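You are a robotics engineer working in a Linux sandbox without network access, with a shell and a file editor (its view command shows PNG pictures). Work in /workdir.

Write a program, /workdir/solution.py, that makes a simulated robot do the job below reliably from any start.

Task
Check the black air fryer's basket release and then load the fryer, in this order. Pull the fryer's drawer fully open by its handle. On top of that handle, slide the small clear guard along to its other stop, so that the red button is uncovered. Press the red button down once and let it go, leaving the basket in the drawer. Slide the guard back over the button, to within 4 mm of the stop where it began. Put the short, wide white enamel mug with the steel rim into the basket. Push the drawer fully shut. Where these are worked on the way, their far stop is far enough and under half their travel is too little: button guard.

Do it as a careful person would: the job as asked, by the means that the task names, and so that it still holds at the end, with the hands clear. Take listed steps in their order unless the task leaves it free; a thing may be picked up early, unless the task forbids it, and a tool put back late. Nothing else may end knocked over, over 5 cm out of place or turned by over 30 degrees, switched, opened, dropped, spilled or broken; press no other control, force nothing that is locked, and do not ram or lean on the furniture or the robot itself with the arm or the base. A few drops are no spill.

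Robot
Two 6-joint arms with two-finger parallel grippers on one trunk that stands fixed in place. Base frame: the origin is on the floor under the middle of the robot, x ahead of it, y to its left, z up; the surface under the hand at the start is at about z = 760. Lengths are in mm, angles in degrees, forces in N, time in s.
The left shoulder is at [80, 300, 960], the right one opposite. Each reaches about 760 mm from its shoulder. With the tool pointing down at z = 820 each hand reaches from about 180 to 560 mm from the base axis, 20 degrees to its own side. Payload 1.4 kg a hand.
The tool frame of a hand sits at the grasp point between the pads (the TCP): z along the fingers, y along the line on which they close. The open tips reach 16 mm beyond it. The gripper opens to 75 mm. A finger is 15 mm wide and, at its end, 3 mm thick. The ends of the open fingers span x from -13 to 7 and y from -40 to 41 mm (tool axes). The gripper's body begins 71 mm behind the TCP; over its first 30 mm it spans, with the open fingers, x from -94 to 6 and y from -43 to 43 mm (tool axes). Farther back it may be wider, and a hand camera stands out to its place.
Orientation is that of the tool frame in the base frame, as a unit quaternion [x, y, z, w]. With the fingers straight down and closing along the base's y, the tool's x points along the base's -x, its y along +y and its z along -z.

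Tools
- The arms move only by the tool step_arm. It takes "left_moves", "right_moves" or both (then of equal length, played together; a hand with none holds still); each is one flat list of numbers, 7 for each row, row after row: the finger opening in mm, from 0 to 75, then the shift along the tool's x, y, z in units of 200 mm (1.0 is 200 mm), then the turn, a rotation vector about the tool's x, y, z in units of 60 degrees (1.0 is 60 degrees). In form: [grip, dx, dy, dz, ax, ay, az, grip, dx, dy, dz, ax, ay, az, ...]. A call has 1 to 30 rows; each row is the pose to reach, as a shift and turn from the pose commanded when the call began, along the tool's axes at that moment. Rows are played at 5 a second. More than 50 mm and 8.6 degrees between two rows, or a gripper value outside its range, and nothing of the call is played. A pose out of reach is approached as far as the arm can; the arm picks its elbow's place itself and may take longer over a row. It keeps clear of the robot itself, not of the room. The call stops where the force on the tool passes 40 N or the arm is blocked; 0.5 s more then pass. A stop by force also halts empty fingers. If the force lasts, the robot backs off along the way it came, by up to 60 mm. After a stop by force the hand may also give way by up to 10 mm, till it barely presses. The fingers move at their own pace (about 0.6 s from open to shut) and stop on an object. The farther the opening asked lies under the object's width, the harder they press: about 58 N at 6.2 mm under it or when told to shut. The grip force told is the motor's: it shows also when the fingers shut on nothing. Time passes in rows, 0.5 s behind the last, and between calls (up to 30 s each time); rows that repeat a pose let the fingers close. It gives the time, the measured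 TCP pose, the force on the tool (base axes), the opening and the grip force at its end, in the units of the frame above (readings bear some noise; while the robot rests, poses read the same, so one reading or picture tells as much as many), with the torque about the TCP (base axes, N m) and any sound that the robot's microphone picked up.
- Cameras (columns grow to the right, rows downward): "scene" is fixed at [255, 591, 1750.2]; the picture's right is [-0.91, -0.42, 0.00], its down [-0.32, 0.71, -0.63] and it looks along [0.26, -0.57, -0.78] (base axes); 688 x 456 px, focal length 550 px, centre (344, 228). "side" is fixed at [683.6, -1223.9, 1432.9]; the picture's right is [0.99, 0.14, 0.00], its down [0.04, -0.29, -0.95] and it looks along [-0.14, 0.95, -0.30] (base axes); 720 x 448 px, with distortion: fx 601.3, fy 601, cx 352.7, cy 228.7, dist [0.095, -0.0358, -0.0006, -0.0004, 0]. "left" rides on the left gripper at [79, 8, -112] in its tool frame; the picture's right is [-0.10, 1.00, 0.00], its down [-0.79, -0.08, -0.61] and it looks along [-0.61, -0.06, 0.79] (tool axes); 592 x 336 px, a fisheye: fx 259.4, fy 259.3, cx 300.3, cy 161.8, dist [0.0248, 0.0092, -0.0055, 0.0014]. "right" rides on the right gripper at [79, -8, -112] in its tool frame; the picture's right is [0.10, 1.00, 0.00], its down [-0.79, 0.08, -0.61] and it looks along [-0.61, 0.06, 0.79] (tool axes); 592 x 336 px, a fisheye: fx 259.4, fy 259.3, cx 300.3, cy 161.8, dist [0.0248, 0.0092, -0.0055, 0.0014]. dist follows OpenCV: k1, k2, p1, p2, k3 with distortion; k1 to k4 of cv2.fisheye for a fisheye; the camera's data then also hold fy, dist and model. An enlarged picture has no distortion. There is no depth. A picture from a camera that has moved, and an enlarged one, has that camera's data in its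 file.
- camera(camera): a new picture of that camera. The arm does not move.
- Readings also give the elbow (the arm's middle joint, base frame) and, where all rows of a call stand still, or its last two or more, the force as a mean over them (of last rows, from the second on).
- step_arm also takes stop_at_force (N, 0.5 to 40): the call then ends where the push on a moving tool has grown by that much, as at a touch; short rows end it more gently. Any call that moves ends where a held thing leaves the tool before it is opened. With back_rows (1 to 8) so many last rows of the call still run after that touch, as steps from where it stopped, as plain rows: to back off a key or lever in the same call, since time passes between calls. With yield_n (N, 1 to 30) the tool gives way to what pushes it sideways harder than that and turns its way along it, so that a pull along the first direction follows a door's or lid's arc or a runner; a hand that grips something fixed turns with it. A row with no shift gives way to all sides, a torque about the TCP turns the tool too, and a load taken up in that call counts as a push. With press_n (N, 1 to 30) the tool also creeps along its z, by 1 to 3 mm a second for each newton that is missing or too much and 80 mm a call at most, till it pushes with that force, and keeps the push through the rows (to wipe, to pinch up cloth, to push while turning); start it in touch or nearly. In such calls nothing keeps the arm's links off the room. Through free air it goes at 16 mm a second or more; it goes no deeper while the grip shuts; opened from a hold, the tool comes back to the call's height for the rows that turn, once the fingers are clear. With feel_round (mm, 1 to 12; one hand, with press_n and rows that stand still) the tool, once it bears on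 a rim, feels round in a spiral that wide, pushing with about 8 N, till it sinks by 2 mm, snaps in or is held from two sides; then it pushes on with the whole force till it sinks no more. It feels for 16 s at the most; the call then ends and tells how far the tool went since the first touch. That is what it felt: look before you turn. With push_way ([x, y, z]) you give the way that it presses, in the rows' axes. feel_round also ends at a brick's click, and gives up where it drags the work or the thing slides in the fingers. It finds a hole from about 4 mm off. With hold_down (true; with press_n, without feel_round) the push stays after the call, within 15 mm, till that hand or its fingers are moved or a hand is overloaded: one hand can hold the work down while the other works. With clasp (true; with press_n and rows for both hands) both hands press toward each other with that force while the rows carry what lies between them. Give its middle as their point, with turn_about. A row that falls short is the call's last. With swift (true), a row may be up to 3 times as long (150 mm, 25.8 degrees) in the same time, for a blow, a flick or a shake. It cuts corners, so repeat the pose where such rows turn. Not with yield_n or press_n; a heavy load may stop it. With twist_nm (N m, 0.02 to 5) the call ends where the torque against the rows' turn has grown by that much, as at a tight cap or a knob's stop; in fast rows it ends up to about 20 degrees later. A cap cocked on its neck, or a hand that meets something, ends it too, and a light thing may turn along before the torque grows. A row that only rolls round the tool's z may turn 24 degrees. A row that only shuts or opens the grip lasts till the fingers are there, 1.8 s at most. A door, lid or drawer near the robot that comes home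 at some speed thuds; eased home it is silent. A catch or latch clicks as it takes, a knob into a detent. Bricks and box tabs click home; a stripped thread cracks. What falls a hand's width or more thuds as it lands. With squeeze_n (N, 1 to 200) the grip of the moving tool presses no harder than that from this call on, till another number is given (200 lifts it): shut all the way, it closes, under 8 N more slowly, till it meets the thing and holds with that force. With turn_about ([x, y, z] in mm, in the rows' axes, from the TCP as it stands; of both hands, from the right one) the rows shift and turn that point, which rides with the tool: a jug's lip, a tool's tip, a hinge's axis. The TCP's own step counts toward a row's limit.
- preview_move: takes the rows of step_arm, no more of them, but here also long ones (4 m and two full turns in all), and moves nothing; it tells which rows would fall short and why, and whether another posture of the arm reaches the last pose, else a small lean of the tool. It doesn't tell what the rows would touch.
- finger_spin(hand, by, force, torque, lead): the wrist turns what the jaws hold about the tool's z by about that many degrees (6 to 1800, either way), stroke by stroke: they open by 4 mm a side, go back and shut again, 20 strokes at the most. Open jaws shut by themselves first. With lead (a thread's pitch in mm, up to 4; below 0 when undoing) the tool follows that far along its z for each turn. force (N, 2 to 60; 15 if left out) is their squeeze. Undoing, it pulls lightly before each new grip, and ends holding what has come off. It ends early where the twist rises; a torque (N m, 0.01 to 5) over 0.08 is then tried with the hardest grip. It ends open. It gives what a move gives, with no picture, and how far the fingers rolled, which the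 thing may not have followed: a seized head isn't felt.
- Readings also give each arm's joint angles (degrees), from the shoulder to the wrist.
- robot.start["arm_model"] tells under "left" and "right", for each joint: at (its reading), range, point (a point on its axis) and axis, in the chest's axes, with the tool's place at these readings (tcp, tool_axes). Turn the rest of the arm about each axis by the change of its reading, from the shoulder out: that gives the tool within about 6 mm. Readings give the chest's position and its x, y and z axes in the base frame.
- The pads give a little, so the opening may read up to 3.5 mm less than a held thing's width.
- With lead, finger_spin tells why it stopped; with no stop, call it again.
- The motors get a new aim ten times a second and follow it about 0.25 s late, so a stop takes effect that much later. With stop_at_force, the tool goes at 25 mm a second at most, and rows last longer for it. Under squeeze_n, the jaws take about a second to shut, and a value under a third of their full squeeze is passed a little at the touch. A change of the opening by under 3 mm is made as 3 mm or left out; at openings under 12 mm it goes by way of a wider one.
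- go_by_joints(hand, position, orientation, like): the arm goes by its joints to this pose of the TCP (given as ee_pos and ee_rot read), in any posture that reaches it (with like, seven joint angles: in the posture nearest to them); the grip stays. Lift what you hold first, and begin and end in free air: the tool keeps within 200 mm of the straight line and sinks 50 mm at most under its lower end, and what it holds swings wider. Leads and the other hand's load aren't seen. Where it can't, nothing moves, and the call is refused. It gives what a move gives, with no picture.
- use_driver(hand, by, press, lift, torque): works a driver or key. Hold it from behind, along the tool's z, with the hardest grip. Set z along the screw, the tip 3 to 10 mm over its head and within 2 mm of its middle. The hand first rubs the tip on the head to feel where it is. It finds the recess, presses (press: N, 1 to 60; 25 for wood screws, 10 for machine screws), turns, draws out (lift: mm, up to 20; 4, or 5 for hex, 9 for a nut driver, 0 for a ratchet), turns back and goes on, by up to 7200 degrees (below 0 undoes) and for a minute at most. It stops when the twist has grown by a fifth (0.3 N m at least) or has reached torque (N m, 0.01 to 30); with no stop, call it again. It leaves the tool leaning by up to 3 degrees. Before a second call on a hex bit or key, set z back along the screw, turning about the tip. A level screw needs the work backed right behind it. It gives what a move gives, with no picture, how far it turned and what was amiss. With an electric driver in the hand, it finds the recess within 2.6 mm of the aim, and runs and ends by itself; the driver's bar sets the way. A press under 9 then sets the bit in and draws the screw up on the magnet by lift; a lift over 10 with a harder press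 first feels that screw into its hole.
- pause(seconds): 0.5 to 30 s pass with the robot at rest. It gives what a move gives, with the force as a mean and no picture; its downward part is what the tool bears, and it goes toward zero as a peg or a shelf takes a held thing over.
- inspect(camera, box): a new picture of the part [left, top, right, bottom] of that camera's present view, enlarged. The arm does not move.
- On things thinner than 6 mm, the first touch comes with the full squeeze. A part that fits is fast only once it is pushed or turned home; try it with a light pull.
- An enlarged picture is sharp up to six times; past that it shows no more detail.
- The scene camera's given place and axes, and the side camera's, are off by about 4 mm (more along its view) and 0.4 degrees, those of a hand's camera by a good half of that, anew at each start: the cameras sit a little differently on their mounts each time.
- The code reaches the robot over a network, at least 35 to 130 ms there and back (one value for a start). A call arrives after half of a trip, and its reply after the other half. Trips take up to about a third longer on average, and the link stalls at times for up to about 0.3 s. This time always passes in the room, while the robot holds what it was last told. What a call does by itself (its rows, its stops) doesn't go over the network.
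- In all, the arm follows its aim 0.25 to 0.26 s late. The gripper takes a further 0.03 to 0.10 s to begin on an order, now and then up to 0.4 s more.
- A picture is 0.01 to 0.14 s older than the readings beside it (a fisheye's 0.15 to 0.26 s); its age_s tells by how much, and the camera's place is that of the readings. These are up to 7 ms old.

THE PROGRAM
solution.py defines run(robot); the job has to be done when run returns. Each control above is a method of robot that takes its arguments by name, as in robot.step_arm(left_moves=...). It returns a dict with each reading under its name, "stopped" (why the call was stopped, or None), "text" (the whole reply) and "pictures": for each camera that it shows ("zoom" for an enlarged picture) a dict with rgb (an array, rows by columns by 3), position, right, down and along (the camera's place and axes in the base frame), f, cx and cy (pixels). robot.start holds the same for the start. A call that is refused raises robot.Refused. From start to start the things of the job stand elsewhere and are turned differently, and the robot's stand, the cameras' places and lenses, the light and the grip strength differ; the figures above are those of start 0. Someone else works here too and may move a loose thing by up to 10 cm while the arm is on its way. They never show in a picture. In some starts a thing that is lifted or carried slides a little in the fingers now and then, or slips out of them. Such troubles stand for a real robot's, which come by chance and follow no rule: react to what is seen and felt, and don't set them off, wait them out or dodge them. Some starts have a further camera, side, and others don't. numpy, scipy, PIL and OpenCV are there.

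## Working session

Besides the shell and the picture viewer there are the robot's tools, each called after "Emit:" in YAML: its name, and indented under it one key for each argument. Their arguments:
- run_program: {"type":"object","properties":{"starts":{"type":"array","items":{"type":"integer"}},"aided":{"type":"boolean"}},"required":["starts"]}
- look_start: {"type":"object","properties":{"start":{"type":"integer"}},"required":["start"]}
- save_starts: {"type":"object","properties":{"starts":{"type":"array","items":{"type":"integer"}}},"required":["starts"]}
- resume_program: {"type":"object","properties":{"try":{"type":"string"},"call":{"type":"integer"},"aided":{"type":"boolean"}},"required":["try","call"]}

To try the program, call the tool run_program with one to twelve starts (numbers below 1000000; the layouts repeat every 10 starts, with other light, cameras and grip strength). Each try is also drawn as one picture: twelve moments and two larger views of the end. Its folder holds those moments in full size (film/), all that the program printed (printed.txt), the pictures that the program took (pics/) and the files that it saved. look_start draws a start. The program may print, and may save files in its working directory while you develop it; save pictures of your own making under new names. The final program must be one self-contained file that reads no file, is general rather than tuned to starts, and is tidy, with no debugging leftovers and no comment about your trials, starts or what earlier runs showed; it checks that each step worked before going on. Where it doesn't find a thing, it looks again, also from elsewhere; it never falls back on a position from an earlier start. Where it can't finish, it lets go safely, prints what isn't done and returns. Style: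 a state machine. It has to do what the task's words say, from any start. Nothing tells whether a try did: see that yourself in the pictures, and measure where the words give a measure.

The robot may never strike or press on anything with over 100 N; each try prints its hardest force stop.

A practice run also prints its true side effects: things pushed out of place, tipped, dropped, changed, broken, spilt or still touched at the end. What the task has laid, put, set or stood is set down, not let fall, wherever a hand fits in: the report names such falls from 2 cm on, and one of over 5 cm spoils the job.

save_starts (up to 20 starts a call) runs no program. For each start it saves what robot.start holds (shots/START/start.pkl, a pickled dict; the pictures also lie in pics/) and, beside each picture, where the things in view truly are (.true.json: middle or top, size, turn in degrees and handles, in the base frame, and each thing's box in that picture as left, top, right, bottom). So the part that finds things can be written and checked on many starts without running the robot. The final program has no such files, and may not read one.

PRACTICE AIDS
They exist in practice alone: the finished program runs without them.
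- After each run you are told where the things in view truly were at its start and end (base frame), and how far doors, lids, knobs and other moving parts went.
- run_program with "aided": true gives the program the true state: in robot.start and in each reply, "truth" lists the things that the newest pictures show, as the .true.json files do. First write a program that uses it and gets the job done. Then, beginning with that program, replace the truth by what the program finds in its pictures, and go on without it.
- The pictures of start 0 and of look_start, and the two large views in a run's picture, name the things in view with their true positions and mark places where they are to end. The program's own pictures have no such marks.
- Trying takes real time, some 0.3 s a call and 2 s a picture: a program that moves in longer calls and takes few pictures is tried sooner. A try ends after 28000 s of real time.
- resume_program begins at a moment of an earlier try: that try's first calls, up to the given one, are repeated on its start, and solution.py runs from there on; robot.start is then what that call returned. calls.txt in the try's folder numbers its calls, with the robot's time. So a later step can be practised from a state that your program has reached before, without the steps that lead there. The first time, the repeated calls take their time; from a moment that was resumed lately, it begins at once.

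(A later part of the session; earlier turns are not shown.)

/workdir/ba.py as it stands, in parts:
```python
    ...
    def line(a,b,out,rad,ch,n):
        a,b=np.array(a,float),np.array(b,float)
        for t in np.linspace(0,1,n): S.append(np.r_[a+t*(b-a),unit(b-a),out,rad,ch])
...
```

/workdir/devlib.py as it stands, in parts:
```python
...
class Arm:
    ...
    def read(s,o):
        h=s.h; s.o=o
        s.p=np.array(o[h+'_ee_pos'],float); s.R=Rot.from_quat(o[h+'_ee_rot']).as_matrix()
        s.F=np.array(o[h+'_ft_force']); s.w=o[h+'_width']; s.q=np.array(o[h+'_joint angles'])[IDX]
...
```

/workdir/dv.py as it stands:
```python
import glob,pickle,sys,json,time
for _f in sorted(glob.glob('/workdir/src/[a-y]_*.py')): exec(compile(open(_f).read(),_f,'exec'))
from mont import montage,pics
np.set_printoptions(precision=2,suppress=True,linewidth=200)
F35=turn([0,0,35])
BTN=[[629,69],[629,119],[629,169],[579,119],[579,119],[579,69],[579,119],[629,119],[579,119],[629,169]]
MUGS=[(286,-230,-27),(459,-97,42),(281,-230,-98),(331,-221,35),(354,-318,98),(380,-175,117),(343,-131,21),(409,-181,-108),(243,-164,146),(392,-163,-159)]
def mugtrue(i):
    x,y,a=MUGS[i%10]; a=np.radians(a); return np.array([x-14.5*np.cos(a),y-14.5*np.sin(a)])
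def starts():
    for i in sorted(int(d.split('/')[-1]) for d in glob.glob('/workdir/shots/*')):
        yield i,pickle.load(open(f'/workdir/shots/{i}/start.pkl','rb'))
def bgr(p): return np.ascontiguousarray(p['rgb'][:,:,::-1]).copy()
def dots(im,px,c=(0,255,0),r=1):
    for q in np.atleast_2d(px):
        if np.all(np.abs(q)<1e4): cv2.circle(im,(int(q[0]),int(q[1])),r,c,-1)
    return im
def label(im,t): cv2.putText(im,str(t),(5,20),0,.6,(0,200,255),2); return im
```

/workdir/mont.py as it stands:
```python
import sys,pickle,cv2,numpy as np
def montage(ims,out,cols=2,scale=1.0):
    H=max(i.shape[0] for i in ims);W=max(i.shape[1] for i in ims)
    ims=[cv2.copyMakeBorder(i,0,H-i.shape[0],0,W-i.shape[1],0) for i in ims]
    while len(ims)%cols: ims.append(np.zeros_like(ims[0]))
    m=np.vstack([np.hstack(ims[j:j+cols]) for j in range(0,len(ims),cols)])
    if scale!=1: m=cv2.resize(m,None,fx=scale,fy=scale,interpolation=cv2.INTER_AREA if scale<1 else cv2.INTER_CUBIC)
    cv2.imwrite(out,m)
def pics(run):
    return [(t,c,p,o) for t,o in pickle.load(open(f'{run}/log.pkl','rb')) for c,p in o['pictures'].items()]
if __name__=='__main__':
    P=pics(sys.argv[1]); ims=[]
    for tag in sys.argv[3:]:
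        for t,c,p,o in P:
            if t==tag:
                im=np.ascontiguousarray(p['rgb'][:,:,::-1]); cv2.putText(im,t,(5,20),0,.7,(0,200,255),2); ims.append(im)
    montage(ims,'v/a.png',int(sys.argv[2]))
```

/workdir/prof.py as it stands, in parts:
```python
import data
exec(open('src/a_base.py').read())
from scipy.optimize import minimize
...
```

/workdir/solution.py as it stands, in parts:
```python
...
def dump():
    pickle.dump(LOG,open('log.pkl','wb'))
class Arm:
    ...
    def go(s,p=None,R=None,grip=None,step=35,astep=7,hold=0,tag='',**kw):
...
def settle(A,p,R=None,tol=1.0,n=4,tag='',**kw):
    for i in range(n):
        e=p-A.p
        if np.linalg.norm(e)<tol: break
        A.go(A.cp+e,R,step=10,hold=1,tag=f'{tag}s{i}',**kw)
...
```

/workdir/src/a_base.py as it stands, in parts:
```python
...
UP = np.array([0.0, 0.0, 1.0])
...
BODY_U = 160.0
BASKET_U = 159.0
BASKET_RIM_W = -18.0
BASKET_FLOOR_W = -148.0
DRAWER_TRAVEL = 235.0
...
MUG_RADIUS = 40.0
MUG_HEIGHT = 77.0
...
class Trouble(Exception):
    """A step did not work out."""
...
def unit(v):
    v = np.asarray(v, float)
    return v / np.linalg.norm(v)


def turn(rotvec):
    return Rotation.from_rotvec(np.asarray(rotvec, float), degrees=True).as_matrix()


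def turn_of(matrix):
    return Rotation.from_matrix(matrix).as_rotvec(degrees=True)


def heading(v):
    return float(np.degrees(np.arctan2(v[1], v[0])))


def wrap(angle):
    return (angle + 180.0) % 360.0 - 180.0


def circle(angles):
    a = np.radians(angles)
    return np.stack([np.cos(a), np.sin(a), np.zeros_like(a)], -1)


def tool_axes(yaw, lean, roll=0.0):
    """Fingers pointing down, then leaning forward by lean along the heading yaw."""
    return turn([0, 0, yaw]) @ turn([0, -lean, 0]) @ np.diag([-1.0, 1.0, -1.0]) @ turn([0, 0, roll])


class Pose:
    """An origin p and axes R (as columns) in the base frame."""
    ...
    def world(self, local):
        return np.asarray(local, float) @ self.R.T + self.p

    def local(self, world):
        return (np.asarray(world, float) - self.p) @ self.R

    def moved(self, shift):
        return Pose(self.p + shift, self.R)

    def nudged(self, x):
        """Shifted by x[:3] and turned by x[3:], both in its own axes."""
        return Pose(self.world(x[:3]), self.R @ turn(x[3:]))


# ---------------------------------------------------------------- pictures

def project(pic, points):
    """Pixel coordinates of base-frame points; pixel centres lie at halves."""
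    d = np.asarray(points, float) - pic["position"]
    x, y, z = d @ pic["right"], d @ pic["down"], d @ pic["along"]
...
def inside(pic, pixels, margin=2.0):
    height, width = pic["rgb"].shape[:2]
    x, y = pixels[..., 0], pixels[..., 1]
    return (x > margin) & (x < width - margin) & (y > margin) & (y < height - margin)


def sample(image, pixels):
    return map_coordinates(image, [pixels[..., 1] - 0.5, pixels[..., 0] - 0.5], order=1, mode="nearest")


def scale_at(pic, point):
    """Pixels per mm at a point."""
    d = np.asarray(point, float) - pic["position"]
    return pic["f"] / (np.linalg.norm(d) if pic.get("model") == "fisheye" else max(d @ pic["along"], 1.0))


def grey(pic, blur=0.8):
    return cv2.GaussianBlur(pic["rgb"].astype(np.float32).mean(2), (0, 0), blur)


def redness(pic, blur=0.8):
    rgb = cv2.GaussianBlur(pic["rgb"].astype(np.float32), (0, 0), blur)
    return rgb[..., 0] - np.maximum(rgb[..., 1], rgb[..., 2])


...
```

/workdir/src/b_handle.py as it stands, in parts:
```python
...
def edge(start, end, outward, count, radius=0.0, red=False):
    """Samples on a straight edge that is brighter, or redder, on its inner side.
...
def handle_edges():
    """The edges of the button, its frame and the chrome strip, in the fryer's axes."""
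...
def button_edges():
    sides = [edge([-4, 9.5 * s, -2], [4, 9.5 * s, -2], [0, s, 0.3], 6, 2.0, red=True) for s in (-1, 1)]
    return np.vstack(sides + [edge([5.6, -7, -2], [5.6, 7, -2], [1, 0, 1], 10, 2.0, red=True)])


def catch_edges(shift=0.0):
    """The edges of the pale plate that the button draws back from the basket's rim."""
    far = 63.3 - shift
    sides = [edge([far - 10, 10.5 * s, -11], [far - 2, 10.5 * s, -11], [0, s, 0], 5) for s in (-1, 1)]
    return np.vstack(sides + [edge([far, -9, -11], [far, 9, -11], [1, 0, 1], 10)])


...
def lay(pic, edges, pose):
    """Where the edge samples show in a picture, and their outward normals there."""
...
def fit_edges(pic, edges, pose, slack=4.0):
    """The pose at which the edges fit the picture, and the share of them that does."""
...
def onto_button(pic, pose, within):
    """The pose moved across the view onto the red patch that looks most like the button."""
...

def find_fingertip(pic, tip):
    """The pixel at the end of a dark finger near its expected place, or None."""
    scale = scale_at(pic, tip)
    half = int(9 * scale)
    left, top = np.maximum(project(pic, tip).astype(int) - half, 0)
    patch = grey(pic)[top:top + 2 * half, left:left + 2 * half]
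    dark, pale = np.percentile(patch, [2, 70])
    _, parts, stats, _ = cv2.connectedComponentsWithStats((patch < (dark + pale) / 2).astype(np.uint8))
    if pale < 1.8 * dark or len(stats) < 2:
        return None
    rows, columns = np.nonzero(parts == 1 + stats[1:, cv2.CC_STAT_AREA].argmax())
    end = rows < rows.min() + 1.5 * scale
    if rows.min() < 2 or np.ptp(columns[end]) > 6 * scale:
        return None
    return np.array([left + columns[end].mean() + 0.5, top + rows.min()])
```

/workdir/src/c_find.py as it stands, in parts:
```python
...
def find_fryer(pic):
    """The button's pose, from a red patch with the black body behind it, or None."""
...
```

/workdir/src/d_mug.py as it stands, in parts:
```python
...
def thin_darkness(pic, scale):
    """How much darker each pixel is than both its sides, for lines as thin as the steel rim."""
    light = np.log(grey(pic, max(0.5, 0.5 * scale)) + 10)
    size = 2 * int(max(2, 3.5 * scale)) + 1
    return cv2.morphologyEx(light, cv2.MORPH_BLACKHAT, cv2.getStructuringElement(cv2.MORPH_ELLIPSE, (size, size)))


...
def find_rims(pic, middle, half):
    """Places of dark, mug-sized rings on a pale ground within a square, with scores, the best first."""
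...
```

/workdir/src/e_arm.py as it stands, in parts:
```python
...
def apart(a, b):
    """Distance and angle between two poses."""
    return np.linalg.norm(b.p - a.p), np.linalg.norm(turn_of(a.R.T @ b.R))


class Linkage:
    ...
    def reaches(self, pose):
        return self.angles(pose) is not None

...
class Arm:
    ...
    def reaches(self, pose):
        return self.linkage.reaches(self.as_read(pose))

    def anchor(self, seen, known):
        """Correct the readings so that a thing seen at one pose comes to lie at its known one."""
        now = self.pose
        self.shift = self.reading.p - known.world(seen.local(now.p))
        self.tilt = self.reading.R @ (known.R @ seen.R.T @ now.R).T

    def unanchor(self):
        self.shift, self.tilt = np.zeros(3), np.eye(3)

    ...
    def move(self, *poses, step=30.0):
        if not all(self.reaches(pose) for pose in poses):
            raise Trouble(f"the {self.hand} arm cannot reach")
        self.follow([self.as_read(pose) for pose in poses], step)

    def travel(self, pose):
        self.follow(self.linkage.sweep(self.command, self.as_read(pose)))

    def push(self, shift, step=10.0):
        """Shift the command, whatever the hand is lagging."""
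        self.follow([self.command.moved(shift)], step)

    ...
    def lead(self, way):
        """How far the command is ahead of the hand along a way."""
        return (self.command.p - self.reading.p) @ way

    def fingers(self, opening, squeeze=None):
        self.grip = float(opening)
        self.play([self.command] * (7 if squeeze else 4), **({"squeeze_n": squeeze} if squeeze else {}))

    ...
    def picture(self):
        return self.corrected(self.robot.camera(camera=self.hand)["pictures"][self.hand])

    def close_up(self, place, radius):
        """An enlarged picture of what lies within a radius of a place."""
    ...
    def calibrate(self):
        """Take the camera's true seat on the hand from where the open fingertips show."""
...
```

View /workdir/v/a.png

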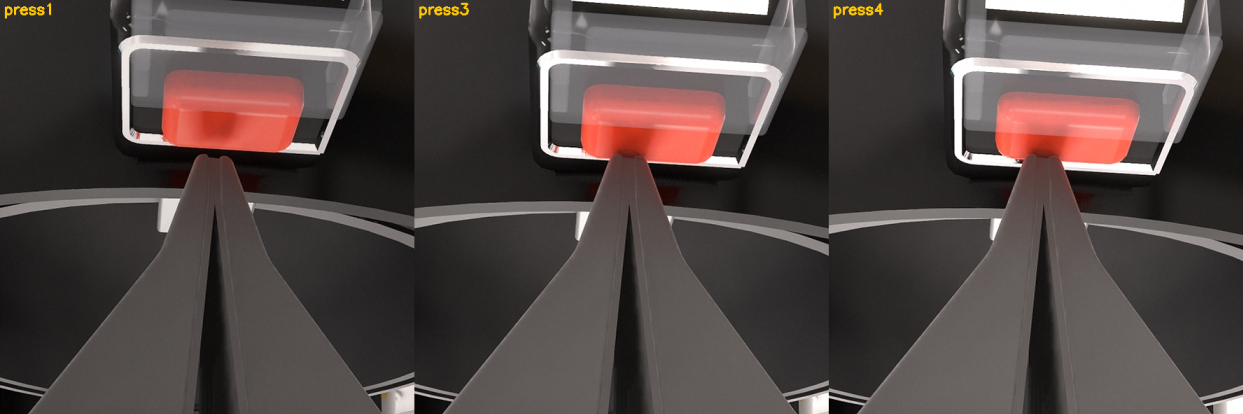

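```bash
cd /workdir && python3 - <<'E'
s=open('src/a_base.py').read()
s=s.replace('''        return Pose(self.world(x[:3]), self.R @ turn(x[3:]))
''','''        return Pose(self.world(x[:3]), self.R @ turn(x[3:]))

    def inverse(self):
        return Pose(-self.p @ self.R, self.R.T)

    def __matmul__(self, other):
        return Pose(self.world(other.p), self.R @ other.R)
''')
open('src/a_base.py','w').write(s)
s=open('src/b_handle.py').read()
s=s.replace('''def find_fingertip(''','''def guard_sight(pic, handle):
    """Where the guard's rear edge shows near its shut stop, how plainly, and the haze at its open one."""
    light = np.log(cv2.GaussianBlur(pic["rgb"][..., 1:].astype(np.float32).mean(2), (0, 0), 1.0) + 10)

    def along(us):
        places = np.stack(np.broadcast_arrays(us[:, None], np.linspace(-9, 9, 19), 3.5), -1)
        return sample(light, project(pic, handle.world(places)))

    slid = np.arange(-2.0, 4.6, 0.25)
    steps = np.median(along(10.25 - slid) - along(11.75 - slid), axis=1)
    return slid[steps.argmax()], steps.max(), np.median(along(np.array([-31.0, -30.0, -29.0])))


def button_depth(pic, handle):
    """How far the button is down, from where its red ends on both sides of the fingers."""
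    red = redness(pic)
    depths = np.arange(-1.0, 6.1, 0.25)
    far = np.vstack([edge([5.6, 4 * s, -2], [5.6, 9 * s, -2], [1, 0, 1], 6, 2.0, red=True) for s in (-1, 1)])
    scores = []
    for depth in depths:
        at, normals = lay(pic, far, handle.nudged([0, 0, -depth, 0, 0, 0]))
        scores.append(np.sum(np.clip(sample(red, at - 3 * normals), 0, 50) - np.clip(sample(red, at + 3 * normals), 0, 50)))
    return depths[np.argmax(scores)]


def find_fingertip(''')
open('src/b_handle.py','w').write(s)
E
cat > src/f_plan.py <<'E'

# ---------------------------------------------------------------- planning with the mug

def hand_balls(opening):
    """The hand as balls in its own axes: x, y, z and a radius."""
    finger = [(0, 12, 2, 4), (-3, 0, 3, 5), (2, -15, 5, 5), (-16, -15, 4, 5), (1, -35, 8, 7), (-30, -35, 6, 6),
              (0, -55, 12, 8), (-30, -55, 12, 8), (-55, -55, 10, 8), (-72, -57, 10, 8), (-90, -58, 10, 8)]
    balls = [(x, s * (opening / 2 + out), z, r) for s in (-1, 1) for x, z, out, r in finger]
    balls += [(x, y, z, 11) for x in (-4, -30, -58, -84) for y in (-33, -11, 11, 33) for z in (-80, -92)]
    balls += [(-44, 0, z, 31) for z in (-115, -145, -175)]
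    balls += [(x, 0, -125, 8) for x in (0, 20, 40, 60)] + [(88, 0, -123, 22)]
    return np.array(balls, float)


def mug_balls():
    """The mug as balls, from the middle of its rim, with x towards its handle."""
    wall = [(*36 * way[:2], z, 5.5) for way in circle(np.arange(0, 360, 30.0)) for z in (-4, -38, -71)]
    return np.array(wall + [(56, 0, -14, 7), (64, 0, -24, 7), (64, 0, -42, 7), (54, 0, -56, 7)], float)


def beyond(a, b):
    """Signed distance to the region where both a and b are negative."""
    return np.hypot(np.maximum(a, 0), np.maximum(b, 0)) + np.minimum(np.maximum(a, b), 0)


def fryer_gap(handle, drawn, pose, balls):
    """The least gap between balls that ride on a pose and the fryer with its drawer drawn out."""
    u, v, w = handle.local(pose.world(balls[:, :3])).T
    r, angle = np.hypot(u - BASKET_U, v), np.abs(np.arctan2(v, BASKET_U - u))
    inner = np.interp(w, [BASKET_FLOOR_W, BASKET_RIM_W], [88, 95])
    gaps = [beyond(np.maximum(inner - r, r - 107), w - BASKET_RIM_W),
            beyond(np.maximum(np.abs(r - 121.5) - 21.5, (angle - np.radians(56)) * r), w + 7),
            beyond(np.maximum(np.abs(u) - 22, np.abs(v) - 21), w - 7),
            beyond(np.maximum(np.abs(u + 36) - 25, np.abs(v) - 19), w + 10),
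            beyond(np.hypot(u - BODY_U - drawn, v) - 95, w - 65) - 47]
    return float((np.min(gaps, axis=0) - balls[:, 3]).min())


def mug_gap(mug, pose, balls):
    """The least gap between balls that ride on a pose and a mug that stands on the table."""
    d = pose.world(balls[:, :3]) - mug.p
    return float((beyond(np.hypot(d[:, 0], d[:, 1]) - 72, d[:, 2]) - balls[:, 3]).min())


def rim_grasps(arm, mug, leans):
    """Reachable poses that pinch the mug's rim away from its handle, each with a cost."""
    bearing = heading(mug.p - arm.linkage.base)
    for lean in leans:
        for skew in range(-60, 61, 10):
            axes = tool_axes(bearing + skew, lean)
            for side in (-1, 1):
                outward = side * axes[:, 1]
                pose = Pose(mug.p + (MUG_RADIUS - 1) * outward - GRASP_DEPTH * UP, axes)
                from_handle = abs(wrap(heading(outward) - heading(mug.R[:, 0])))
                if from_handle > 45 and arm.reaches(pose.moved(8 * circle(bearing) + 25 * UP)):
                    yield pose, abs(skew) / 10 + max(0, 70 - from_handle) / 5


def within_reach(arm, pose, pivot, least=0):
    """The pose, leaning forward about a pivot no more than the arm needs to reach it, and that lean."""
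    way = pose.R[:, 2] - pose.R[:, 0]
    axis = unit(np.cross(way, UP))
    for extra in range(least, 41, 4):
        spin = turn(extra * axis)
        leaning = Pose(pivot + spin @ (pose.p - pivot), spin @ pose.R)
        if arm.reaches(leaning.moved(6 * unit(way * [1, 1, 0]))):
            return leaning, extra
    return None, None


def upward(arm, pose, held, heights):
    """Poses that raise the held mug straight up from a pose, or None."""
    poses, lean = [], 0
    for height in heights:
        raised = pose.moved(height * UP)
        raised, lean = within_reach(arm, raised, (raised @ held).world([0, 0, -MUG_HEIGHT / 2]), lean)
        if raised is None:
            return None
        poses.append(raised)
    return poses


def plan_loading(arm, handle, held):
    """The way up from where the held mug stands best in the basket, and its least gap.

    held is the mug's pose in the hand's axes.
    """
    mug = mug_balls()
    balls = np.vstack([hand_balls(4.0), np.c_[held.world(mug[:, :3]), mug[:, 3]]])
    bottom = handle.world([BASKET_U, 0, BASKET_FLOOR_W + MUG_HEIGHT])
    bearing = heading(bottom - arm.linkage.base)
    hand = held.inverse()
    hand_yaw = heading(hand.R[:, 2] - hand.R[:, 0])
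    options = []
    for skew in range(-45, 46, 5):
        for u in range(-24, 25, 4):
            for v in range(-24, 25, 4):
                pose = Pose(bottom + handle.R @ [u, v, 0], turn([0, 0, bearing + skew - hand_yaw])) @ hand
                options.append((fryer_gap(handle, DRAWER_TRAVEL, pose, balls) - abs(skew) / 50, pose))
    best = -np.inf, None
    for gap, pose in sorted(options, key=lambda option: -option[0])[:150:3]:
        way = gap > best[0] and upward(arm, pose, held, np.arange(0, 176, 25))
        if way and apart(way[0], pose)[1] < 5:
            gap = min(gap, *(fryer_gap(handle, DRAWER_TRAVEL, step, balls) for step in way))
            best = max(best, (gap, way), key=lambda option: option[0])
    return best
E
sed -i 's/^RIM_Z = .*/&\nGRASP_DEPTH = 12.0/' src/a_base.py
cat > t_plan.py <<'E'
from dv import *
class R: pass
r=R(); r.start=pickle.load(open('shots/0/start.pkl','rb'))
A=Arm(r,'right'); L=Arm(r,'left')
for lay_ in (0,1,2,3,5):
    B=Pose(np.r_[BTN[lay_],955],F35); O=B.moved(-235*F35[:,0])
    for lean in (16,22,28):
        out=[]
        for side in(-1,1):
            for ha in (0,90,180):
                Rr=tool_axes(0,lean); out_=side*Rr[:,1]
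                mug=Pose([0,0,0],turn([0,0,heading(out_)+side*(ha if ha else -90)])); pose=Pose(39*out_-12*UP,Rr)
                t0=time.time(); gap,way=plan_loading(L,O,pose.inverse()@mug); 
                out.append(f'{gap:.0f}' + ('' if way is None else f'({heading(way[0].R[:,2]):.0f},{apart(way[0],way[-1])[1]:.0f})'))
        print(lay_,lean,out,round(time.time()-t0,2))
for i in range(10):
    m=Pose(np.r_[mugtrue(i),837],turn([0,0,MUGS[i][2]])); print(i,[len(list(rim_grasps(L,m,[l]))) for l in (16,22,28)],[len(list(rim_grasps(A,m,[l]))) for l in (0,16)])
E
python3 t_plan.py
```

```text
0 16 ['-inf', '-inf', '5(-43,20)', '-inf', '-inf', '-inf'] 2.09
0 22 ['16(-48,16)', '11(-48,16)', '10(-58,20)', '15(-38,16)', '10(-28,16)', '8(-33,16)'] 0.9
0 28 ['17(-48,16)', '13(-58,16)', '10(-73,20)', '15(-48,20)', '13(-33,16)', '8(-38,20)'] 0.55
1 16 ['18(-49,20)', '13(-64,20)', '12(-54,20)', '19(-34,20)', '-inf', '7(-39,20)'] 2.01
1 22 ['18(-49,16)', '11(-69,20)', '11(-49,16)', '19(-44,20)', '11(-49,20)', '11(-49,20)'] 0.52
1 28 ['17(-49,12)', '12(-59,16)', '10(-69,16)', '17(-59,20)', '13(-34,16)', '11(-39,16)'] 0.3
2 16 ['20(-49,20)', '12(-64,24)', '14(-54,20)', '18(-39,20)', '11(-39,20)', '9(-39,20)'] 1.08
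2 22 ['18(-49,16)', '11(-59,16)', '11(-49,12)', '19(-44,16)', '11(-44,20)', '11(-44,20)'] 0.29
2 28 ['17(-49,8)', '12(-59,12)', '10(-64,12)', '17(-59,16)', '13(-34,12)', '11(-39,12)'] 0.3
3 16 ['20(-51,12)', '13(-61,16)', '14(-56,12)', '20(-46,16)', '13(-46,20)', '14(-56,24)'] 0.27
3 22 ['19(-66,12)', '12(-71,12)', '11(-71,12)', '18(-36,8)', '11(-41,12)', '11(-66,20)'] 0.26
3 28 ['17(-51,4)', '12(-56,4)', '10(-71,8)', '17(-71,16)', '13(-31,4)', '11(-36,8)'] 0.29
5 16 ['20(-51,16)', '13(-61,20)', '14(-56,20)', '20(-36,16)', '13(-46,20)', '12(-56,20)'] 0.39
5 22 ['19(-66,16)', '12(-71,16)', '12(-76,16)', '19(-36,12)', '11(-46,16)', '11(-41,16)'] 0.26
5 28 ['17(-51,8)', '12(-56,8)', '10(-71,12)', '17(-71,16)', '13(-31,8)', '11(-36,12)'] 0.29
0 [0, 10, 15] [19, 19]
1 [0, 8, 11] [22, 22]
2 [0, 12, 17] [18, 18]
3 [0, 0, 3] [22, 22]
4 [0, 0, 0] [17, 17]
5 [0, 0, 8] [17, 17]
6 [12, 14, 15] [22, 22]
7 [0, 0, 9] [19, 19]
8 [13, 17, 19] [17, 17]
9 [0, 0, 8] [22, 22]
```

```bash
cd /workdir && cat >> src/d_mug.py <<'E'


def fit_rim(pic, rim, sway=3.0):
    """The rim's pose near a guess that may lean by sway degrees, and the share of the rim that shows."""
    lines = thin_darkness(pic, scale_at(pic, rim.p))
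    light = grey(pic)
    pale = (light > 0.4 * np.percentile(light, 80)).astype(np.float32)
    ring = circle(np.arange(0, 360, 4.0))
    start = rim

    def outline(pose):
        at = project(pic, pose.world(MUG_RADIUS * ring))
        along = np.roll(at, 1, 0) - np.roll(at, -1, 0)
        return at, along[:, ::-1] * [1, -1] / np.linalg.norm(along, axis=1, keepdims=True)

    for reach in (9, 6, 3.5, 2):
        at, normals = outline(rim)
        steps = np.linspace(-reach, reach, 41) * scale_at(pic, rim.p)
        values = sample(lines, at[:, None] + steps[:, None] * normals[:, None])
        found = at + steps[gaussian_filter1d(values, 2, axis=1).argmax(1), None] * normals
        aside = 4 * scale_at(pic, rim.p) * normals
        trust = np.clip(values.max(1) / 0.3, 0, 1) * inside(pic, found)
        trust *= sample(pale, found + aside) * sample(pale, found - aside)

        def misses(x):
            at, normals = outline(rim.nudged(np.r_[x, 0]))
            return ((at - found) * normals).sum(1) / scale_at(pic, rim.p)

        def cost(x):
            return np.r_[trust * misses(x), 2 * turn_of(start.R.T @ rim.nudged(np.r_[x, 0]).R) / sway, x[:3] / 50]

        x = least_squares(cost, np.zeros(5), loss="cauchy", f_scale=reach / 4).x
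        share = np.mean(trust * (np.abs(misses(x)) < 1.0))
        rim = rim.nudged(np.r_[x, 0])
    return rim, share
E
cat > src/g_job.py <<'E'

# ---------------------------------------------------------------- the job

HANDLE_GRASP = Pose([-40, 0, -58], tool_axes(0, 60))
HANDLE_PROP = Pose([-44, 4, -72], tool_axes(-90, 80, 12))
OVER_BUTTON = tool_axes(0, 30)


def tip_at(u, w):
    """The right hand's pose, in the handle's axes, with its fingertips at a place on the middle line."""
    return Pose([u, 0, w] - OVER_BUTTON @ FINGERTIP, OVER_BUTTON)


class Job:
    def __init__(self, robot):
        self.robot = robot
        self.left, self.right = Arm(robot, "left"), Arm(robot, "right")
        self.fryer = None
        self.drawn = 0.0

    @property
    def inward(self):
        return self.fryer.R[:, 0]

    @property
    def handle(self):
        return self.fryer.moved(-self.drawn * self.inward)

    def park(self, arm):
        bearing = 10 if arm is self.left else -45
        arm.travel(Pose(arm.linkage.base + 310 * circle(bearing) + (TABLE + 270) * UP, tool_axes(bearing, 10)))

    def sight_handle(self, arm, first=False, pressed=False):
        edges = [handle_edges()] + [button_edges()] * (not pressed) + [catch_edges()] * (self.drawn > 100 and not pressed)
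        if first:
            guess = onto_button(arm.close_up(self.handle.p, 110), self.handle, 70)
            if guess is None:
                raise Trouble("the red button is not in sight")
            arm.anchor(guess, self.handle)
        pic = arm.close_up(self.handle.world([0, 0, -5]), 42)
        seen, share = fit_edges(pic, np.vstack(edges), self.handle)
        note('sight', arm.hand, self.handle.local(seen.p), turn_of(self.handle.R.T @ seen.R), share)
        if share < 0.45:
            raise Trouble("the handle is not plainly seen")
        arm.anchor(seen, self.handle)
        return pic, seen

    def explore(self):
        left, right = self.left, self.right
        for arm in (left, right):
            arm.calibrate()
            note('lens', arm.hand, arm.lens_error)
        self.fryer = find_fryer(self.robot.start["pictures"]["scene"])
        note('fryer', self.fryer.p, heading(self.inward))
        for arm in (left, right):
            arm.move(arm.pose.moved(100 * UP))
        self.park(left)
        mug = truemug(self.robot.start)
        # mug, right hand
        hover = tool_axes(heading(mug.p - right.linkage.base), 10)
        right.travel(Pose(mug.p - hover @ [10, 0, 85], hover))
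        self.look_mug(right, mug)
        self.robot.inspect(camera='scene', box=boxat(self.robot.start['pictures']['scene'], mug.p, 110))
        right.move(right.pose.moved(80 * UP))
        # drawer
        view = next(p for p in (self.handle @ Pose([u, 0, 30], tool_axes(0, 30)) for u in range(-90, -200, -10)) if right.reaches(p))
        right.travel(view)
        self.sight_handle(right, first=True)
        grasp = self.handle @ HANDLE_GRASP
        right.go(grasp.moved(-60 * self.inward), 3)
        right.close_up(self.handle.world([-30, 0, -40]), 70)
        right.go(grasp, 2)
        right.fingers(0, 40)
        note('grip', right.width)
        start = right.pose.p
        for i in range(8):
            right.push(-4 * self.inward, 4)
            note('crack', self.fryer.local(right.pose.p), right.lead(-self.inward), right.force)
        while (start - right.pose.p) @ self.inward < 200:
            right.push(-30 * self.inward, 12)
        for i in range(14):
            right.push(-4 * self.inward, 4)
            note('end', (start - right.pose.p) @ self.fryer.R, right.lead(-self.inward), right.force)
            if right.lead(-self.inward) > 20: break
        right.push(self.inward * (right.lead(-self.inward) - 2))
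        self.drawn = DRAWER_TRAVEL
        right.fingers(60)
        right.move(right.pose.moved(-35 * self.inward), (self.handle @ HANDLE_GRASP).moved(-45 * self.inward + 70 * UP))
        right.fingers(50)
        right.go(self.handle @ tip_at(-25, 30), 3)
        pic, seen = self.sight_handle(right, first=True)
        right.go(self.handle @ tip_at(-3, 22), 2)
        pic, seen = self.sight_handle(right)
        note('guard', guard_sight(pic, seen))
        self.slide(0, 22)
        # left
        right.go(self.handle @ tip_at(-3, 22), 2)
        pic, seen = self.sight_handle(right)
        note('guard', guard_sight(pic, seen))
        right.move(self.handle @ tip_at(-3, 60).moved([0, -110, 0]))
        left.travel(self.handle @ Pose([-20, 70, 30], tool_axes(-90, 35)))
        try:
            self.sight_handle(left, first=True)
        except Trouble as t:
            note(t)
        prop = self.handle @ HANDLE_PROP
        left.fingers(55)
        left.go(prop.moved(60 * self.handle.R[:, 1]), 3)
        left.close_up(self.handle.world([-30, 0, -40]), 70)
        left.go(prop, 2)
        left.close_up(self.handle.world([-30, 0, -40]), 70)
        left.fingers(0, 40)
        note('prop', left.width, self.handle.local(left.pose.p), left.force)
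        left.push(6 * UP - 3 * self.inward)
        right.fingers(0, 30)
        right.go(self.handle @ tip_at(0, 22), 2)
        self.sight_handle(right, pressed=True)
        right.go(self.handle @ tip_at(0, 6), 1)
        pic, seen = self.sight_handle(right, pressed=True)
        right.settle((self.handle @ tip_at(0, 4)).p, 1)
        self.robot.camera(camera='side')
        for i in range(10):
            right.push(-3 * UP, 3)
            pic, seen = self.sight_handle(right, pressed=True)
            depth = button_depth(pic, seen)
            note('press', depth, self.handle.local(right.pose.world(FINGERTIP)), right.lead(-UP), right.force, left.force)
            if depth > 4.4: break
        right.move(self.handle @ tip_at(0, 22), step=10)
        right.fingers(50)
        right.go(self.handle @ tip_at(-25, 22), 2)
        self.sight_handle(right)
        self.slide(22, 0)
        right.go(self.handle @ tip_at(-3, 22), 2)
        pic, seen = self.sight_handle(right)
        note('guard', guard_sight(pic, seen))
        right.move(self.handle @ tip_at(-3, 80))
        self.park(right)
        left.push(-4 * UP)
        left.fingers(60)
        left.move(prop.moved(70 * self.handle.R[:, 1]), self.handle @ Pose([-20, 90, 70], tool_axes(-90, 35)))
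        left.unanchor()
        left.fingers(75)
        hover = tool_axes(heading(mug.p - left.linkage.base), 28)
        view = Pose(mug.p - hover @ [10, 0, 85], hover)
        left.travel(upward(left, view, view.inverse() @ mug, [110])[0])
        left.move(view)
        seen = self.look_mug(left, mug)
        mug = Pose(seen.p, mug.R)
        options = []
        for pose, cost in sorted(rim_grasps(left, mug, [22, 28]), key=lambda g: g[1])[:6]:
            gap, way = plan_loading(left, self.handle, pose.inverse() @ mug)
            options.append((gap - cost, pose))
        score, grasp = max(options, key=lambda o: o[0])
        note('grasp', score, grasp.p, heading(grasp.R[:, 2]))
        left.fingers(44)
        left.go(grasp.moved(-55 * grasp.R[:, 2]), 2)
        self.look_mug(left, mug)
        left.go(grasp, 2)
        left.fingers(0, 200)
        note('mug grip', left.width)
        held = left.pose.inverse() @ mug
        up = upward(left, left.pose, held, np.arange(30, 241, 30))
        left.move(up[0], step=10)
        self.look_mug(left, left.pose @ held)
        left.move(*up[1:], step=20)
        gap, way = plan_loading(left, self.handle, held)
        left.travel(way[-1])
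        left.settle(way[-1].p, 2)
        self.look_mug(left, left.pose @ held)
        left.picture()
        left.close_up(self.handle.world([100, 0, -10]), 170)
        for pose in way[-2::-1]:
            left.go(pose, 2, step=10)
            note('down', left.force)
            left.picture()
        left.fingers(24)
        left.move(*way[1:], step=15)
        left.picture()
        self.park(left)
        # shut
        right.fingers(75)
        grasp = self.handle @ HANDLE_GRASP
        right.travel(self.handle @ tip_at(-25, 60))
        right.go(self.handle @ tip_at(-40, 30), 3)
        self.sight_handle(right, first=True)
        right.move(grasp.moved(-45 * self.inward + 70 * UP), grasp.moved(-40 * self.inward))
        right.go(grasp, 2)
        right.fingers(0, 40)
        start = right.pose.p
        while (right.pose.p - start) @ self.inward < 190:
            right.push(30 * self.inward, 12)
        for i in range(20):
            right.push(4 * self.inward, 4)
            note('home', (right.pose.p - start) @ self.fryer.R, right.lead(self.inward), right.force)
            if right.lead(self.inward) > 25: break
        right.push(-self.inward * right.lead(self.inward))
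        right.fingers(60)
        right.move(right.pose.moved(-70 * self.inward))

    def look_mug(self, arm, mug):
        pic = arm.close_up(mug.p - 15 * UP, 100)
        best = find_rims(pic, mug.p, 40)[0]
        seen, share = fit_rim(pic, Pose(best[1], mug.R) if abs(mug.p[2] - RIM_Z) < 15 else mug)
        note('rim', arm.hand, best[0], seen.p - mug.p, turn_of(seen.R @ mug.R.T), share)
        return seen

    def slide(self, start, end):
        right = self.right
        right.go(self.handle @ tip_at(-3 - start, 6), 1.5, step=8)
        self.sight_handle(right)
        right.settle((self.handle @ tip_at(-3 - start, -1)).p, 0.8)
        right.fingers(0, 15)
        note('pinch', right.width, self.handle.local(right.pose.world(FINGERTIP)))
        way = self.inward * np.sign(start - end)
        begin = right.pose.p
        right.push(22 * way, 3)
        for i in range(8):
            note('slide', (right.pose.p - begin) @ self.fryer.R, right.lead(way), right.width)
            if (right.pose.p - begin) @ way > 22.5 or right.lead(way) > 13: break
            right.push(3 * way, 3)
        right.push(-way * right.lead(way))
        right.fingers(50)
        right.push(20 * UP)


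def run(robot):
    Job(robot).explore()
E
cat > src/z_dev.py <<'E'

import pickle, io, contextlib, traceback, sys
LOG=[]; OUT=[]; LAST={}
def fmt(x):
    if isinstance(x,(tuple,list)): return '('+' '.join(fmt(y) for y in x)+')'
    if isinstance(x,np.ndarray): return np.array2string(x,precision=1,suppress_small=True,max_line_width=200)
    if isinstance(x,(float,np.floating)): return f'{x:.2f}'
    return str(x)
def note(*a):
    T=LAST.get('T',{}); st=''
    if T: st=' || '+' '.join(str(T.get(k,{}).get('now')) for k in('air fryer drawer','button guard','basket release button'))+' '+str(T.get('basket release button',{}).get('centre'))+' '+str([T.get('enamel mug',{}).get(k) for k in('centre','tilt')])
    OUT.append(f'{len(LOG):3d} '+' '.join(fmt(x) for x in a)+(st if st!=LAST.get('st') else '')); LAST['st']=st
def things(o):
    t=o.get('truth') or []
    return {x['name']:x for x in (t if isinstance(t,list) else t['things'])}
def truemug(o):
    t=things(o)['enamel mug']; R=turn([0,0,t['yaw']]); return Pose(np.r_[t['centre'][:2],RIM_Z]-14.5*R[:,0],R)
def boxat(p,X,r):
    h=r*scale_at(p,X); H,W=p['rgb'].shape[:2]; c=np.clip(project(p,X),h,[W-h,H-h]); return np.r_[c-h,c+h].astype(int).tolist()
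class Spy:
    def __init__(s,r): s._r=r; s.start=r.start; s.Refused=r.Refused; LOG.append(('start',dict(r.start)))
    def __getattr__(s,n):
        f=getattr(s._r,n)
        def g(**k):
            o=f(**k); fr=sys._getframe(1); names=[]
            while fr: names.append(fr.f_code.co_name); fr=fr.f_back
            d=dict(o); d['args']=k; d['stack']=names[:7]; LOG.append((str(len(LOG)),d))
            LAST.setdefault('T',{}).update(things(o))
            if o.get('stopped'): note('STOP',o['stopped'])
            for l in o['text'].split('\n'):
                if 'sound' in l.lower() or 'heard' in l.lower(): note('SOUND',l[:150])
            return o
        return g
_run=run
def run(robot):
    try: _run(Spy(robot))
    except Exception:
        OUT.append(traceback.format_exc()); print(traceback.format_exc()[-400:])
    finally:
        open('out.txt','w').write('\n'.join(OUT)+'\n'); pickle.dump(LOG,open('log.pkl','wb'))
E
cat > build.sh <<'E'
#!/bin/bash
cd /workdir; if [ "$1" = final ]; then cat src/[a-y]_*.py | grep -v '^ *note(' > solution.py; else cat src/[a-z]_*.py > solution.py; fi; python3 -m py_compile solution.py
E
chmod +x build.sh; ./build.sh
```

```text
(no output)
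```

Emit:
run_program:
  starts: [6]
  aided: true

```text
start 6: the program ran to its end; ended at 129 s after 123 calls; force stops 0; side effects: none; picture: runs/010_start6/film.png
truly, at the start (base frame, mm): air fryer drawer middle [646.0, 165.0, 864.0], slid to 0.0 (shut 0.0, open 235.0); button guard middle [578.0, 118.0, 956.0], slid to 0.0 (shut 0.0, open 22.0); basket release button middle [579.0, 119.0, 950.0], slid to -0.0 (shut 0.0, open 5.0); enamel mug middle [343.0, -131.0, 799.0], turned 21.0 degrees; butcher paper sheet middle [540.0, -366.0, 760.0], its own corners [[522.0, -217.0, 760.0], [420.0, -456.0, 761.0], [559.0, -515.0, 761.0], [660.0, -276.0, 760.0]], 100% lying open; tape dispenser middle [584.0, 438.0, 801.0], turned 43.0 degrees; tape drum middle [597.0, 450.0, 825.0], turned to -0.0 degrees (shut 0.0, open 360.0); narrow heat tape roll middle [595.0, 453.0, 824.0], turned 43.0 degrees; tumbler lid middle [542.0, -62.0, 768.0], turned -70.0 degrees; seam tape middle [675.0, -185.0, 806.0], turned -55.0 degrees; air fryer timer dial middle [633.0, 156.0, 1045.0], turned to 0.0 degrees (shut 0.0, open 300.0); fryer basket middle [710.0, 210.0, 866.0], turned -145.0 degrees; steel tumbler middle [689.0, -131.0, 802.0], turned -63.0 degrees; air fryer middle [713.0, 212.0, 912.0], turned -145.0 degrees; tumbler transfer paper middle [695.0, -133.0, 806.0], its own corners [[634.0, -183.0, 838.0], [650.0, -201.0, 806.0], [781.0, -128.0, 812.0], [763.0, -106.0, 839.0]], 30% lying open; air fryer temperature dial middle [677.0, 185.0, 1066.0], turned to 0.0 degrees (shut 0.0, open 240.0)
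truly, at the end (base frame, mm): air fryer drawer middle [445.0, 15.0, 864.0], slid to 234.2 (shut 0.0, open 235.0); button guard middle [360.0, -48.0, 956.0], slid to 22.0 (shut 0.0, open 22.0); basket release button middle [379.0, -34.0, 950.0], slid to -0.0 (shut 0.0, open 5.0); enamel mug middle [343.0, -131.0, 799.0], turned 21.0 degrees; air fryer basket top [509.0, 63.0, 807.0], turned -144.0 degrees; basket catch middle [418.0, -5.0, 941.0], slid to -0.0 (shut 0.0, open 12.0); fryer basket middle [509.0, 63.0, 866.0], turned -144.0 degrees; tumbler lid middle [542.0, -62.0, 768.0], turned -70.0 degrees; air fryer timer dial middle [620.0, 145.0, 1045.0], turned to 0.0 degrees (shut 0.0, open 300.0); steel tumbler middle [689.0, -131.0, 802.0], turned -63.0 degrees; tumbler transfer paper middle [695.0, -133.0, 806.0], its own corners [[634.0, -183.0, 838.0], [650.0, -201.0, 806.0], [781.0, -128.0, 812.0], [763.0, -106.0, 839.0]], 30% lying open; seam tape middle [675.0, -185.0, 806.0], turned -55.0 degrees; green silicone wrap hasp middle [707.0, -40.0, 774.0], turned to 128.0 degrees (shut 0.0, open -80.0); green silicone wrap latch bar middle [707.0, -39.0, 764.0], turned 95.0 degrees; air fryer temperature dial middle [663.0, 175.0, 1066.0], turned to 0.0 degrees (shut 0.0, open 240.0); butcher paper sheet middle [540.0, -366.0, 760.0], its own corners [[522.0, -217.0, 760.0], [420.0, -456.0, 761.0], [559.0, -515.0, 761.0], [660.0, -276.0, 760.0]], 100% lying open
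truly, parts that move: air fryer drawer slides from 0 (shut) to 235 (open) mm: 0 at the start, 0 to 235 on the way, 234.2 at the end; button guard slides from 0 (shut) to 22 (open) mm: 0 at the start, 0 to 22 on the way, 22 at the end; basket release button slides from 0 (shut) to 5 (open) mm: -0 at the start, -0 to 2.6 on the way, -0 at the end; tape drum turns from 0 (shut) to 360 (open) degrees: -0 at the start, -0 to -0 on the way, -0 at the end; air fryer timer dial turns from 0 (shut) to 300 (open) degrees: 0 at the start, 0 to 0 on the way, 0 at the end; air fryer temperature dial turns from 0 (shut) to 240 (open) degrees: 0 at the start, 0 to 0 on the way, 0 at the end; green silicone wrap hasp turns from 0 (shut) to -80 (open) degrees: 128 at the start, 128 to 128 on the way, 128 at the end; basket catch slides from 0 (shut) to 12 (open) mm: -0 at the start, -0 to 6.5 on the way, -0 at the end
in run
    try: _run(Spy(robot))
         ~~~~^^^^^^^^^^^^
  File "solution.py", line 974, in run
    Job(robot).explore()
    ~~~~~~~~~~~~~~~~~~^^
  File "solution.py", line 878, in explore
    self.sight_handle(right)
    ~~~~~~~~~~~~~~~~~^^^^^^^
  File "solution.py", line 791, in sight_handle
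    raise Trouble("the handle is not plainly seen")
<run_path>.Trouble: the handle is not plainly seen
```

```bash
cd /workdir && cat runs/010_start6/out.txt | cut -c1-220 | head -70
```

```text
  2 lens left [-1.2 -0.3  1.3] || 0.0 0.0 -0.0 [579.0, 119.0, 950.0] [[343.0, -131.0, 799.0], 0]
  3 lens right [0. 0. 0.]
  3 fryer [569.3 123.9 955. ] 35.37
  8 rim right 0.49 [-8.2 -5.  15.7] [-0. -1. -0.] 0.79
 13 sight right [ 2.3  0.3 -0. ] [-0.6 -1.5  1.5] 0.92
 19 grip 35.40
 20 crack [-40.6  -1.1 -57.1] 2.50 [3.1 4.  1.4]
 21 crack [-40.7  -1.  -57.2] 6.42 [5.9 4.1 0.5]
 22 crack [-41.   -1.5 -56.7] 10.13 [11.5 10.5  0.1] || 0.4 0.0 -0.0 [579.0, 118.0, 950.0] [[343.0, -131.0, 799.0], 0]
 23 crack [-41.8  -1.2 -57. ] 13.30 [10.7  9.2 -0.3] || 0.9 0.0 -0.0 [579.0, 118.0, 950.0] [[343.0, -131.0, 799.0], 0]
 24 crack [-45.9  -1.4 -57.3] 13.25 [8.5 8.4 0.1] || 5.3 0.0 -0.0 [575.0, 116.0, 950.0] [[343.0, -131.0, 799.0], 0]
 25 crack [-53.1  -0.6 -57.4] 10.00 [6.5 6.  0. ] || 12.5 0.0 -0.0 [569.0, 111.0, 950.0] [[343.0, -131.0, 799.0], 0]
 26 crack [-57.6  -0.9 -57.5] 9.47 [5.4 5.3 0.8] || 17.0 0.0 -0.0 [565.0, 109.0, 950.0] [[343.0, -131.0, 799.0], 0]
 27 crack [-62.2  -1.3 -57.7] 8.94 [6.9 6.  0.2] || 21.6 0.0 -0.0 [562.0, 106.0, 950.0] [[343.0, -131.0, 799.0], 0]
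 34 end [209.6  -1.7   2. ] 4.95 [ 4.8  3.9 -0.7] || 209.0 0.0 -0.0 [408.0, -1.0, 950.0] [[343.0, -131.0, 799.0], 0]
 35 end [213.9  -1.6   1.9] 4.67 [ 4.9  5.  -0.1] || 213.3 0.0 -0.0 [404.0, -4.0, 950.0] [[343.0, -131.0, 799.0], 0]
 36 end [217.5  -1.6   2.2] 5.01 [4.  4.4 0.4] || 217.0 0.0 -0.0 [402.0, -6.0, 950.0] [[343.0, -131.0, 799.0], 0]
 37 end [221.3  -2.1   1.9] 5.19 [ 5.   4.9 -0.6] || 220.9 0.0 -0.0 [398.0, -8.0, 950.0] [[343.0, -131.0, 799.0], 0]
 38 end [226.   -1.5   2. ] 4.49 [3.5 4.7 0.1] || 225.4 0.0 -0.0 [395.0, -11.0, 950.0] [[343.0, -131.0, 799.0], 0]
 39 end [229.7  -1.8   2.2] 4.78 [4.1 4.7 0.1] || 229.3 0.0 -0.0 [391.0, -13.0, 950.0] [[343.0, -131.0, 799.0], 0]
 40 end [233.4  -2.8   2.4] 5.09 [5.3 3.6 0.6] || 232.8 0.0 -0.0 [389.0, -15.0, 950.0] [[343.0, -131.0, 799.0], 0]
 41 end [235.8  -2.7   2.2] 6.75 [ 8.8  7.9 -0.7] || 235.0 0.0 -0.0 [387.0, -16.0, 950.0] [[343.0, -131.0, 799.0], 0]
 42 end [236.   -2.3   2. ] 10.52 [12.4 11.1 -1.9]
 43 end [236.6  -2.7   1.6] 13.95 [18.6 14.1 -5.1] || 235.0 0.0 -0.0 [387.0, -17.0, 950.0] [[343.0, -131.0, 799.0], 0]
 44 end [237.6  -2.1   1.6] 16.90 [20.4 17.2 -8.2] || 235.0 0.0 -0.0 [386.0, -17.0, 950.0] [[343.0, -131.0, 799.0], 0]
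 45 end [241.1  -1.7   1.5] 17.40 [22.8 17.7 -8.7] || 235.0 0.0 -0.0 [384.0, -20.0, 950.0] [[343.0, -131.0, 799.0], 0]
 46 end [249.4  -0.4   0.7] 13.15 [15.2  8.7 -0.6] || 235.0 0.0 -0.0 [379.0, -25.0, 950.0] [[343.0, -131.0, 799.0], 0]
 47 end [255.6  -0.2   0.7] 10.95 [16.2 10.7 -4.2] || 235.0 0.0 -0.0 [375.0, -28.0, 950.0] [[343.0, -131.0, 799.0], 0]
 54 sight right [-8.8  0.1 10.9] [-0.2  0.4 -0.2] 0.95 || 235.0 0.0 -0.0 [374.0, -28.0, 950.0] [[343.0, -131.0, 799.0], 0]
 58 sight right [-0.5 -0.   0.3] [-0.1 -0.   0. ] 0.98
 58 guard (0.00 1.46 3.89)
 61 sight right [-0.2  0.7  0.2] [0.1 0.1 0.1] 0.99
 65 pinch 32.50 [-2.8  0.2 -0.5] || 235.0 0.0 -0.0 [375.0, -28.0, 950.0] [[343.0, -131.0, 799.0], 0]
 66 slide [-15.6   0.   -0.1] 6.61 32.50 || 235.0 15.0 -0.0 [375.0, -29.0, 950.0] [[343.0, -131.0, 799.0], 0]
 67 slide [-19.   -0.2   0.1] 6.14 32.50 || 235.0 18.7 -0.0 [375.0, -29.0, 950.0] [[343.0, -131.0, 799.0], 0]
 68 slide [-22.4   0.4  -0.1] 5.74 32.50 || 235.0 21.9 -0.0 [375.0, -29.0, 950.0] [[343.0, -131.0, 799.0], 0]
 69 slide [-22.8   0.7   0. ] 8.39 32.50 || 235.0 22.0 -0.0 [375.0, -29.0, 950.0] [[343.0, -131.0, 799.0], 0]
 74 sight right [-0.1 -1.3 -0.3] [-0.1 -0.   0. ] 1.00
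 74 guard (1.00 0.42 4.89)
 78 sight left [ 4.3 13.7  5.2] [-0.1 -2.5 -1. ] 0.50
 86 prop 0.00 [-43.5   5.9 -77.7] [-0.6  0.4  0.7] || 234.5 22.0 -0.0 [379.0, -34.0, 950.0] [[343.0, -131.0, 799.0], 0]
 90 sight right [-0.  -4.4  0.1] [ 0.3 -0.2  1.5] 1.00
 95 sight right [ 0.4 -1.6  0.6] [ 0.1 -0.1 -0.1] 0.98
 99 sight right [ 0.2  0.1 -0.4] [-0.   0.1 -0. ] 0.98
 99 press -0.25 [-1.1  0.1  2.9] -1.74 [2.8 2.8 0.8] [ 1.2  0.3 -4.3]
101 sight right [ 0.1 -0.  -0. ] [0. 0. 0.] 0.98 || 234.5 22.0 0.2 [379.0, -34.0, 950.0] [[343.0, -131.0, 799.0], 0]
101 press 0.00 [-1.1  0.2  1. ] -0.64 [2.  2.9 3.2] [ 1.2  0.3 -4.3]
103 sight right [-0.1 -0.1 -0.1] [-0.  0.  0.] 0.98 || 234.5 22.0 1.4 [379.0, -34.0, 949.0] [[343.0, -131.0, 799.0], 0]
103 press 1.75 [-0.9 -0.  -0.1] 1.06 [3.1 3.9 3.1] [ 1.2  0.3 -4.3]
105 sight right [ 0.1 -0.  -0.1] [-0.  0. -0.] 0.98 || 234.5 22.0 1.7 [379.0, -34.0, 948.0] [[343.0, -131.0, 799.0], 0]
105 press 1.75 [-1.   0.1 -0.4] 3.66 [1.9 2.1 4.2] [ 1.2  0.3 -4.3]
107 sight right [-1.   0.1 -1.5] [-0.1 -0.2 -0. ] 0.98 || 234.5 22.0 2.6 [378.0, -34.0, 946.0] [[343.0, -131.0, 799.0], 0]
107 press 2.75 [-0.9 -0.  -1.6] 3.96 [2.3 2.4 5.6] [ 1.2  0.3 -4.3]
109 sight right [-1.6  0.1 -2.7] [ 0.  -0.4  0. ] 0.98 || 234.5 22.0 2.5 [377.0, -35.0, 943.0] [[343.0, -131.0, 799.0], 0]
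109 press 2.50 [-0.5  0.2 -1.6] 4.26 [-0.3  0.9  4.1] [ 1.2  0.3 -4.3]
111 sight right [-2.   0.1 -3.8] [-0.  -0.6  0. ] 0.97 || 234.4 22.0 1.1 [375.0, -36.0, 941.0] [[343.0, -131.0, 799.0], 0]
111 press 1.25 [ 0.2 -0.1 -0.2] 4.86 [-0.8  0.1  2.6] [ 1.2  0.3 -4.3]
112 SOUND heard: click || 234.4 22.0 0.6 [373.0, -38.0, 937.0] [[343.0, -131.0, 799.0], 0]
113 sight right [-2.2 -0.2 -3.9] [ 0.  -0.6  0. ] 0.95
113 press 0.75 [1.3 0.  0.4] 4.46 [1.2 1.4 3.9] [ 1.2  0.3 -4.3]
115 sight right [-0.5 -0.  -1. ] [ 0.1 -0.4 -0. ] 0.98 || 234.4 22.0 1.4 [373.0, -38.0, 936.0] [[343.0, -131.0, 799.0], 0]
115 press 1.25 [ 2.1  0.1 -0.5] 5.56 [-1.1  0.3  4.1] [ 1.2  0.3 -4.3]
117 sight right [-9.3  0.6 -0.8] [-0.4  9.5 -0.5] 0.72 || 234.4 22.0 0.6 [371.0, -39.0, 932.0] [[343.0, -131.0, 799.0], 0]
117 press -1.00 [12.5 -0.6 -1. ] 5.26 [-1.3  1.2  3.1] [ 1.2  0.3 -4.3]
124 sight right [ 15.   -0.3 -10.1] [-1.4  1.8 -2.9] 0.30 || 234.2 22.0 -0.0 [379.0, -34.0, 950.0] [[343.0, -131.0, 799.0], 0]
Traceback (most recent call last):
  File "solution.py", line 1010, in run
    try: _run(Spy(robot))
         ~~~~^^^^^^^^^^^^
  File "solution.py", line 974, in run
```

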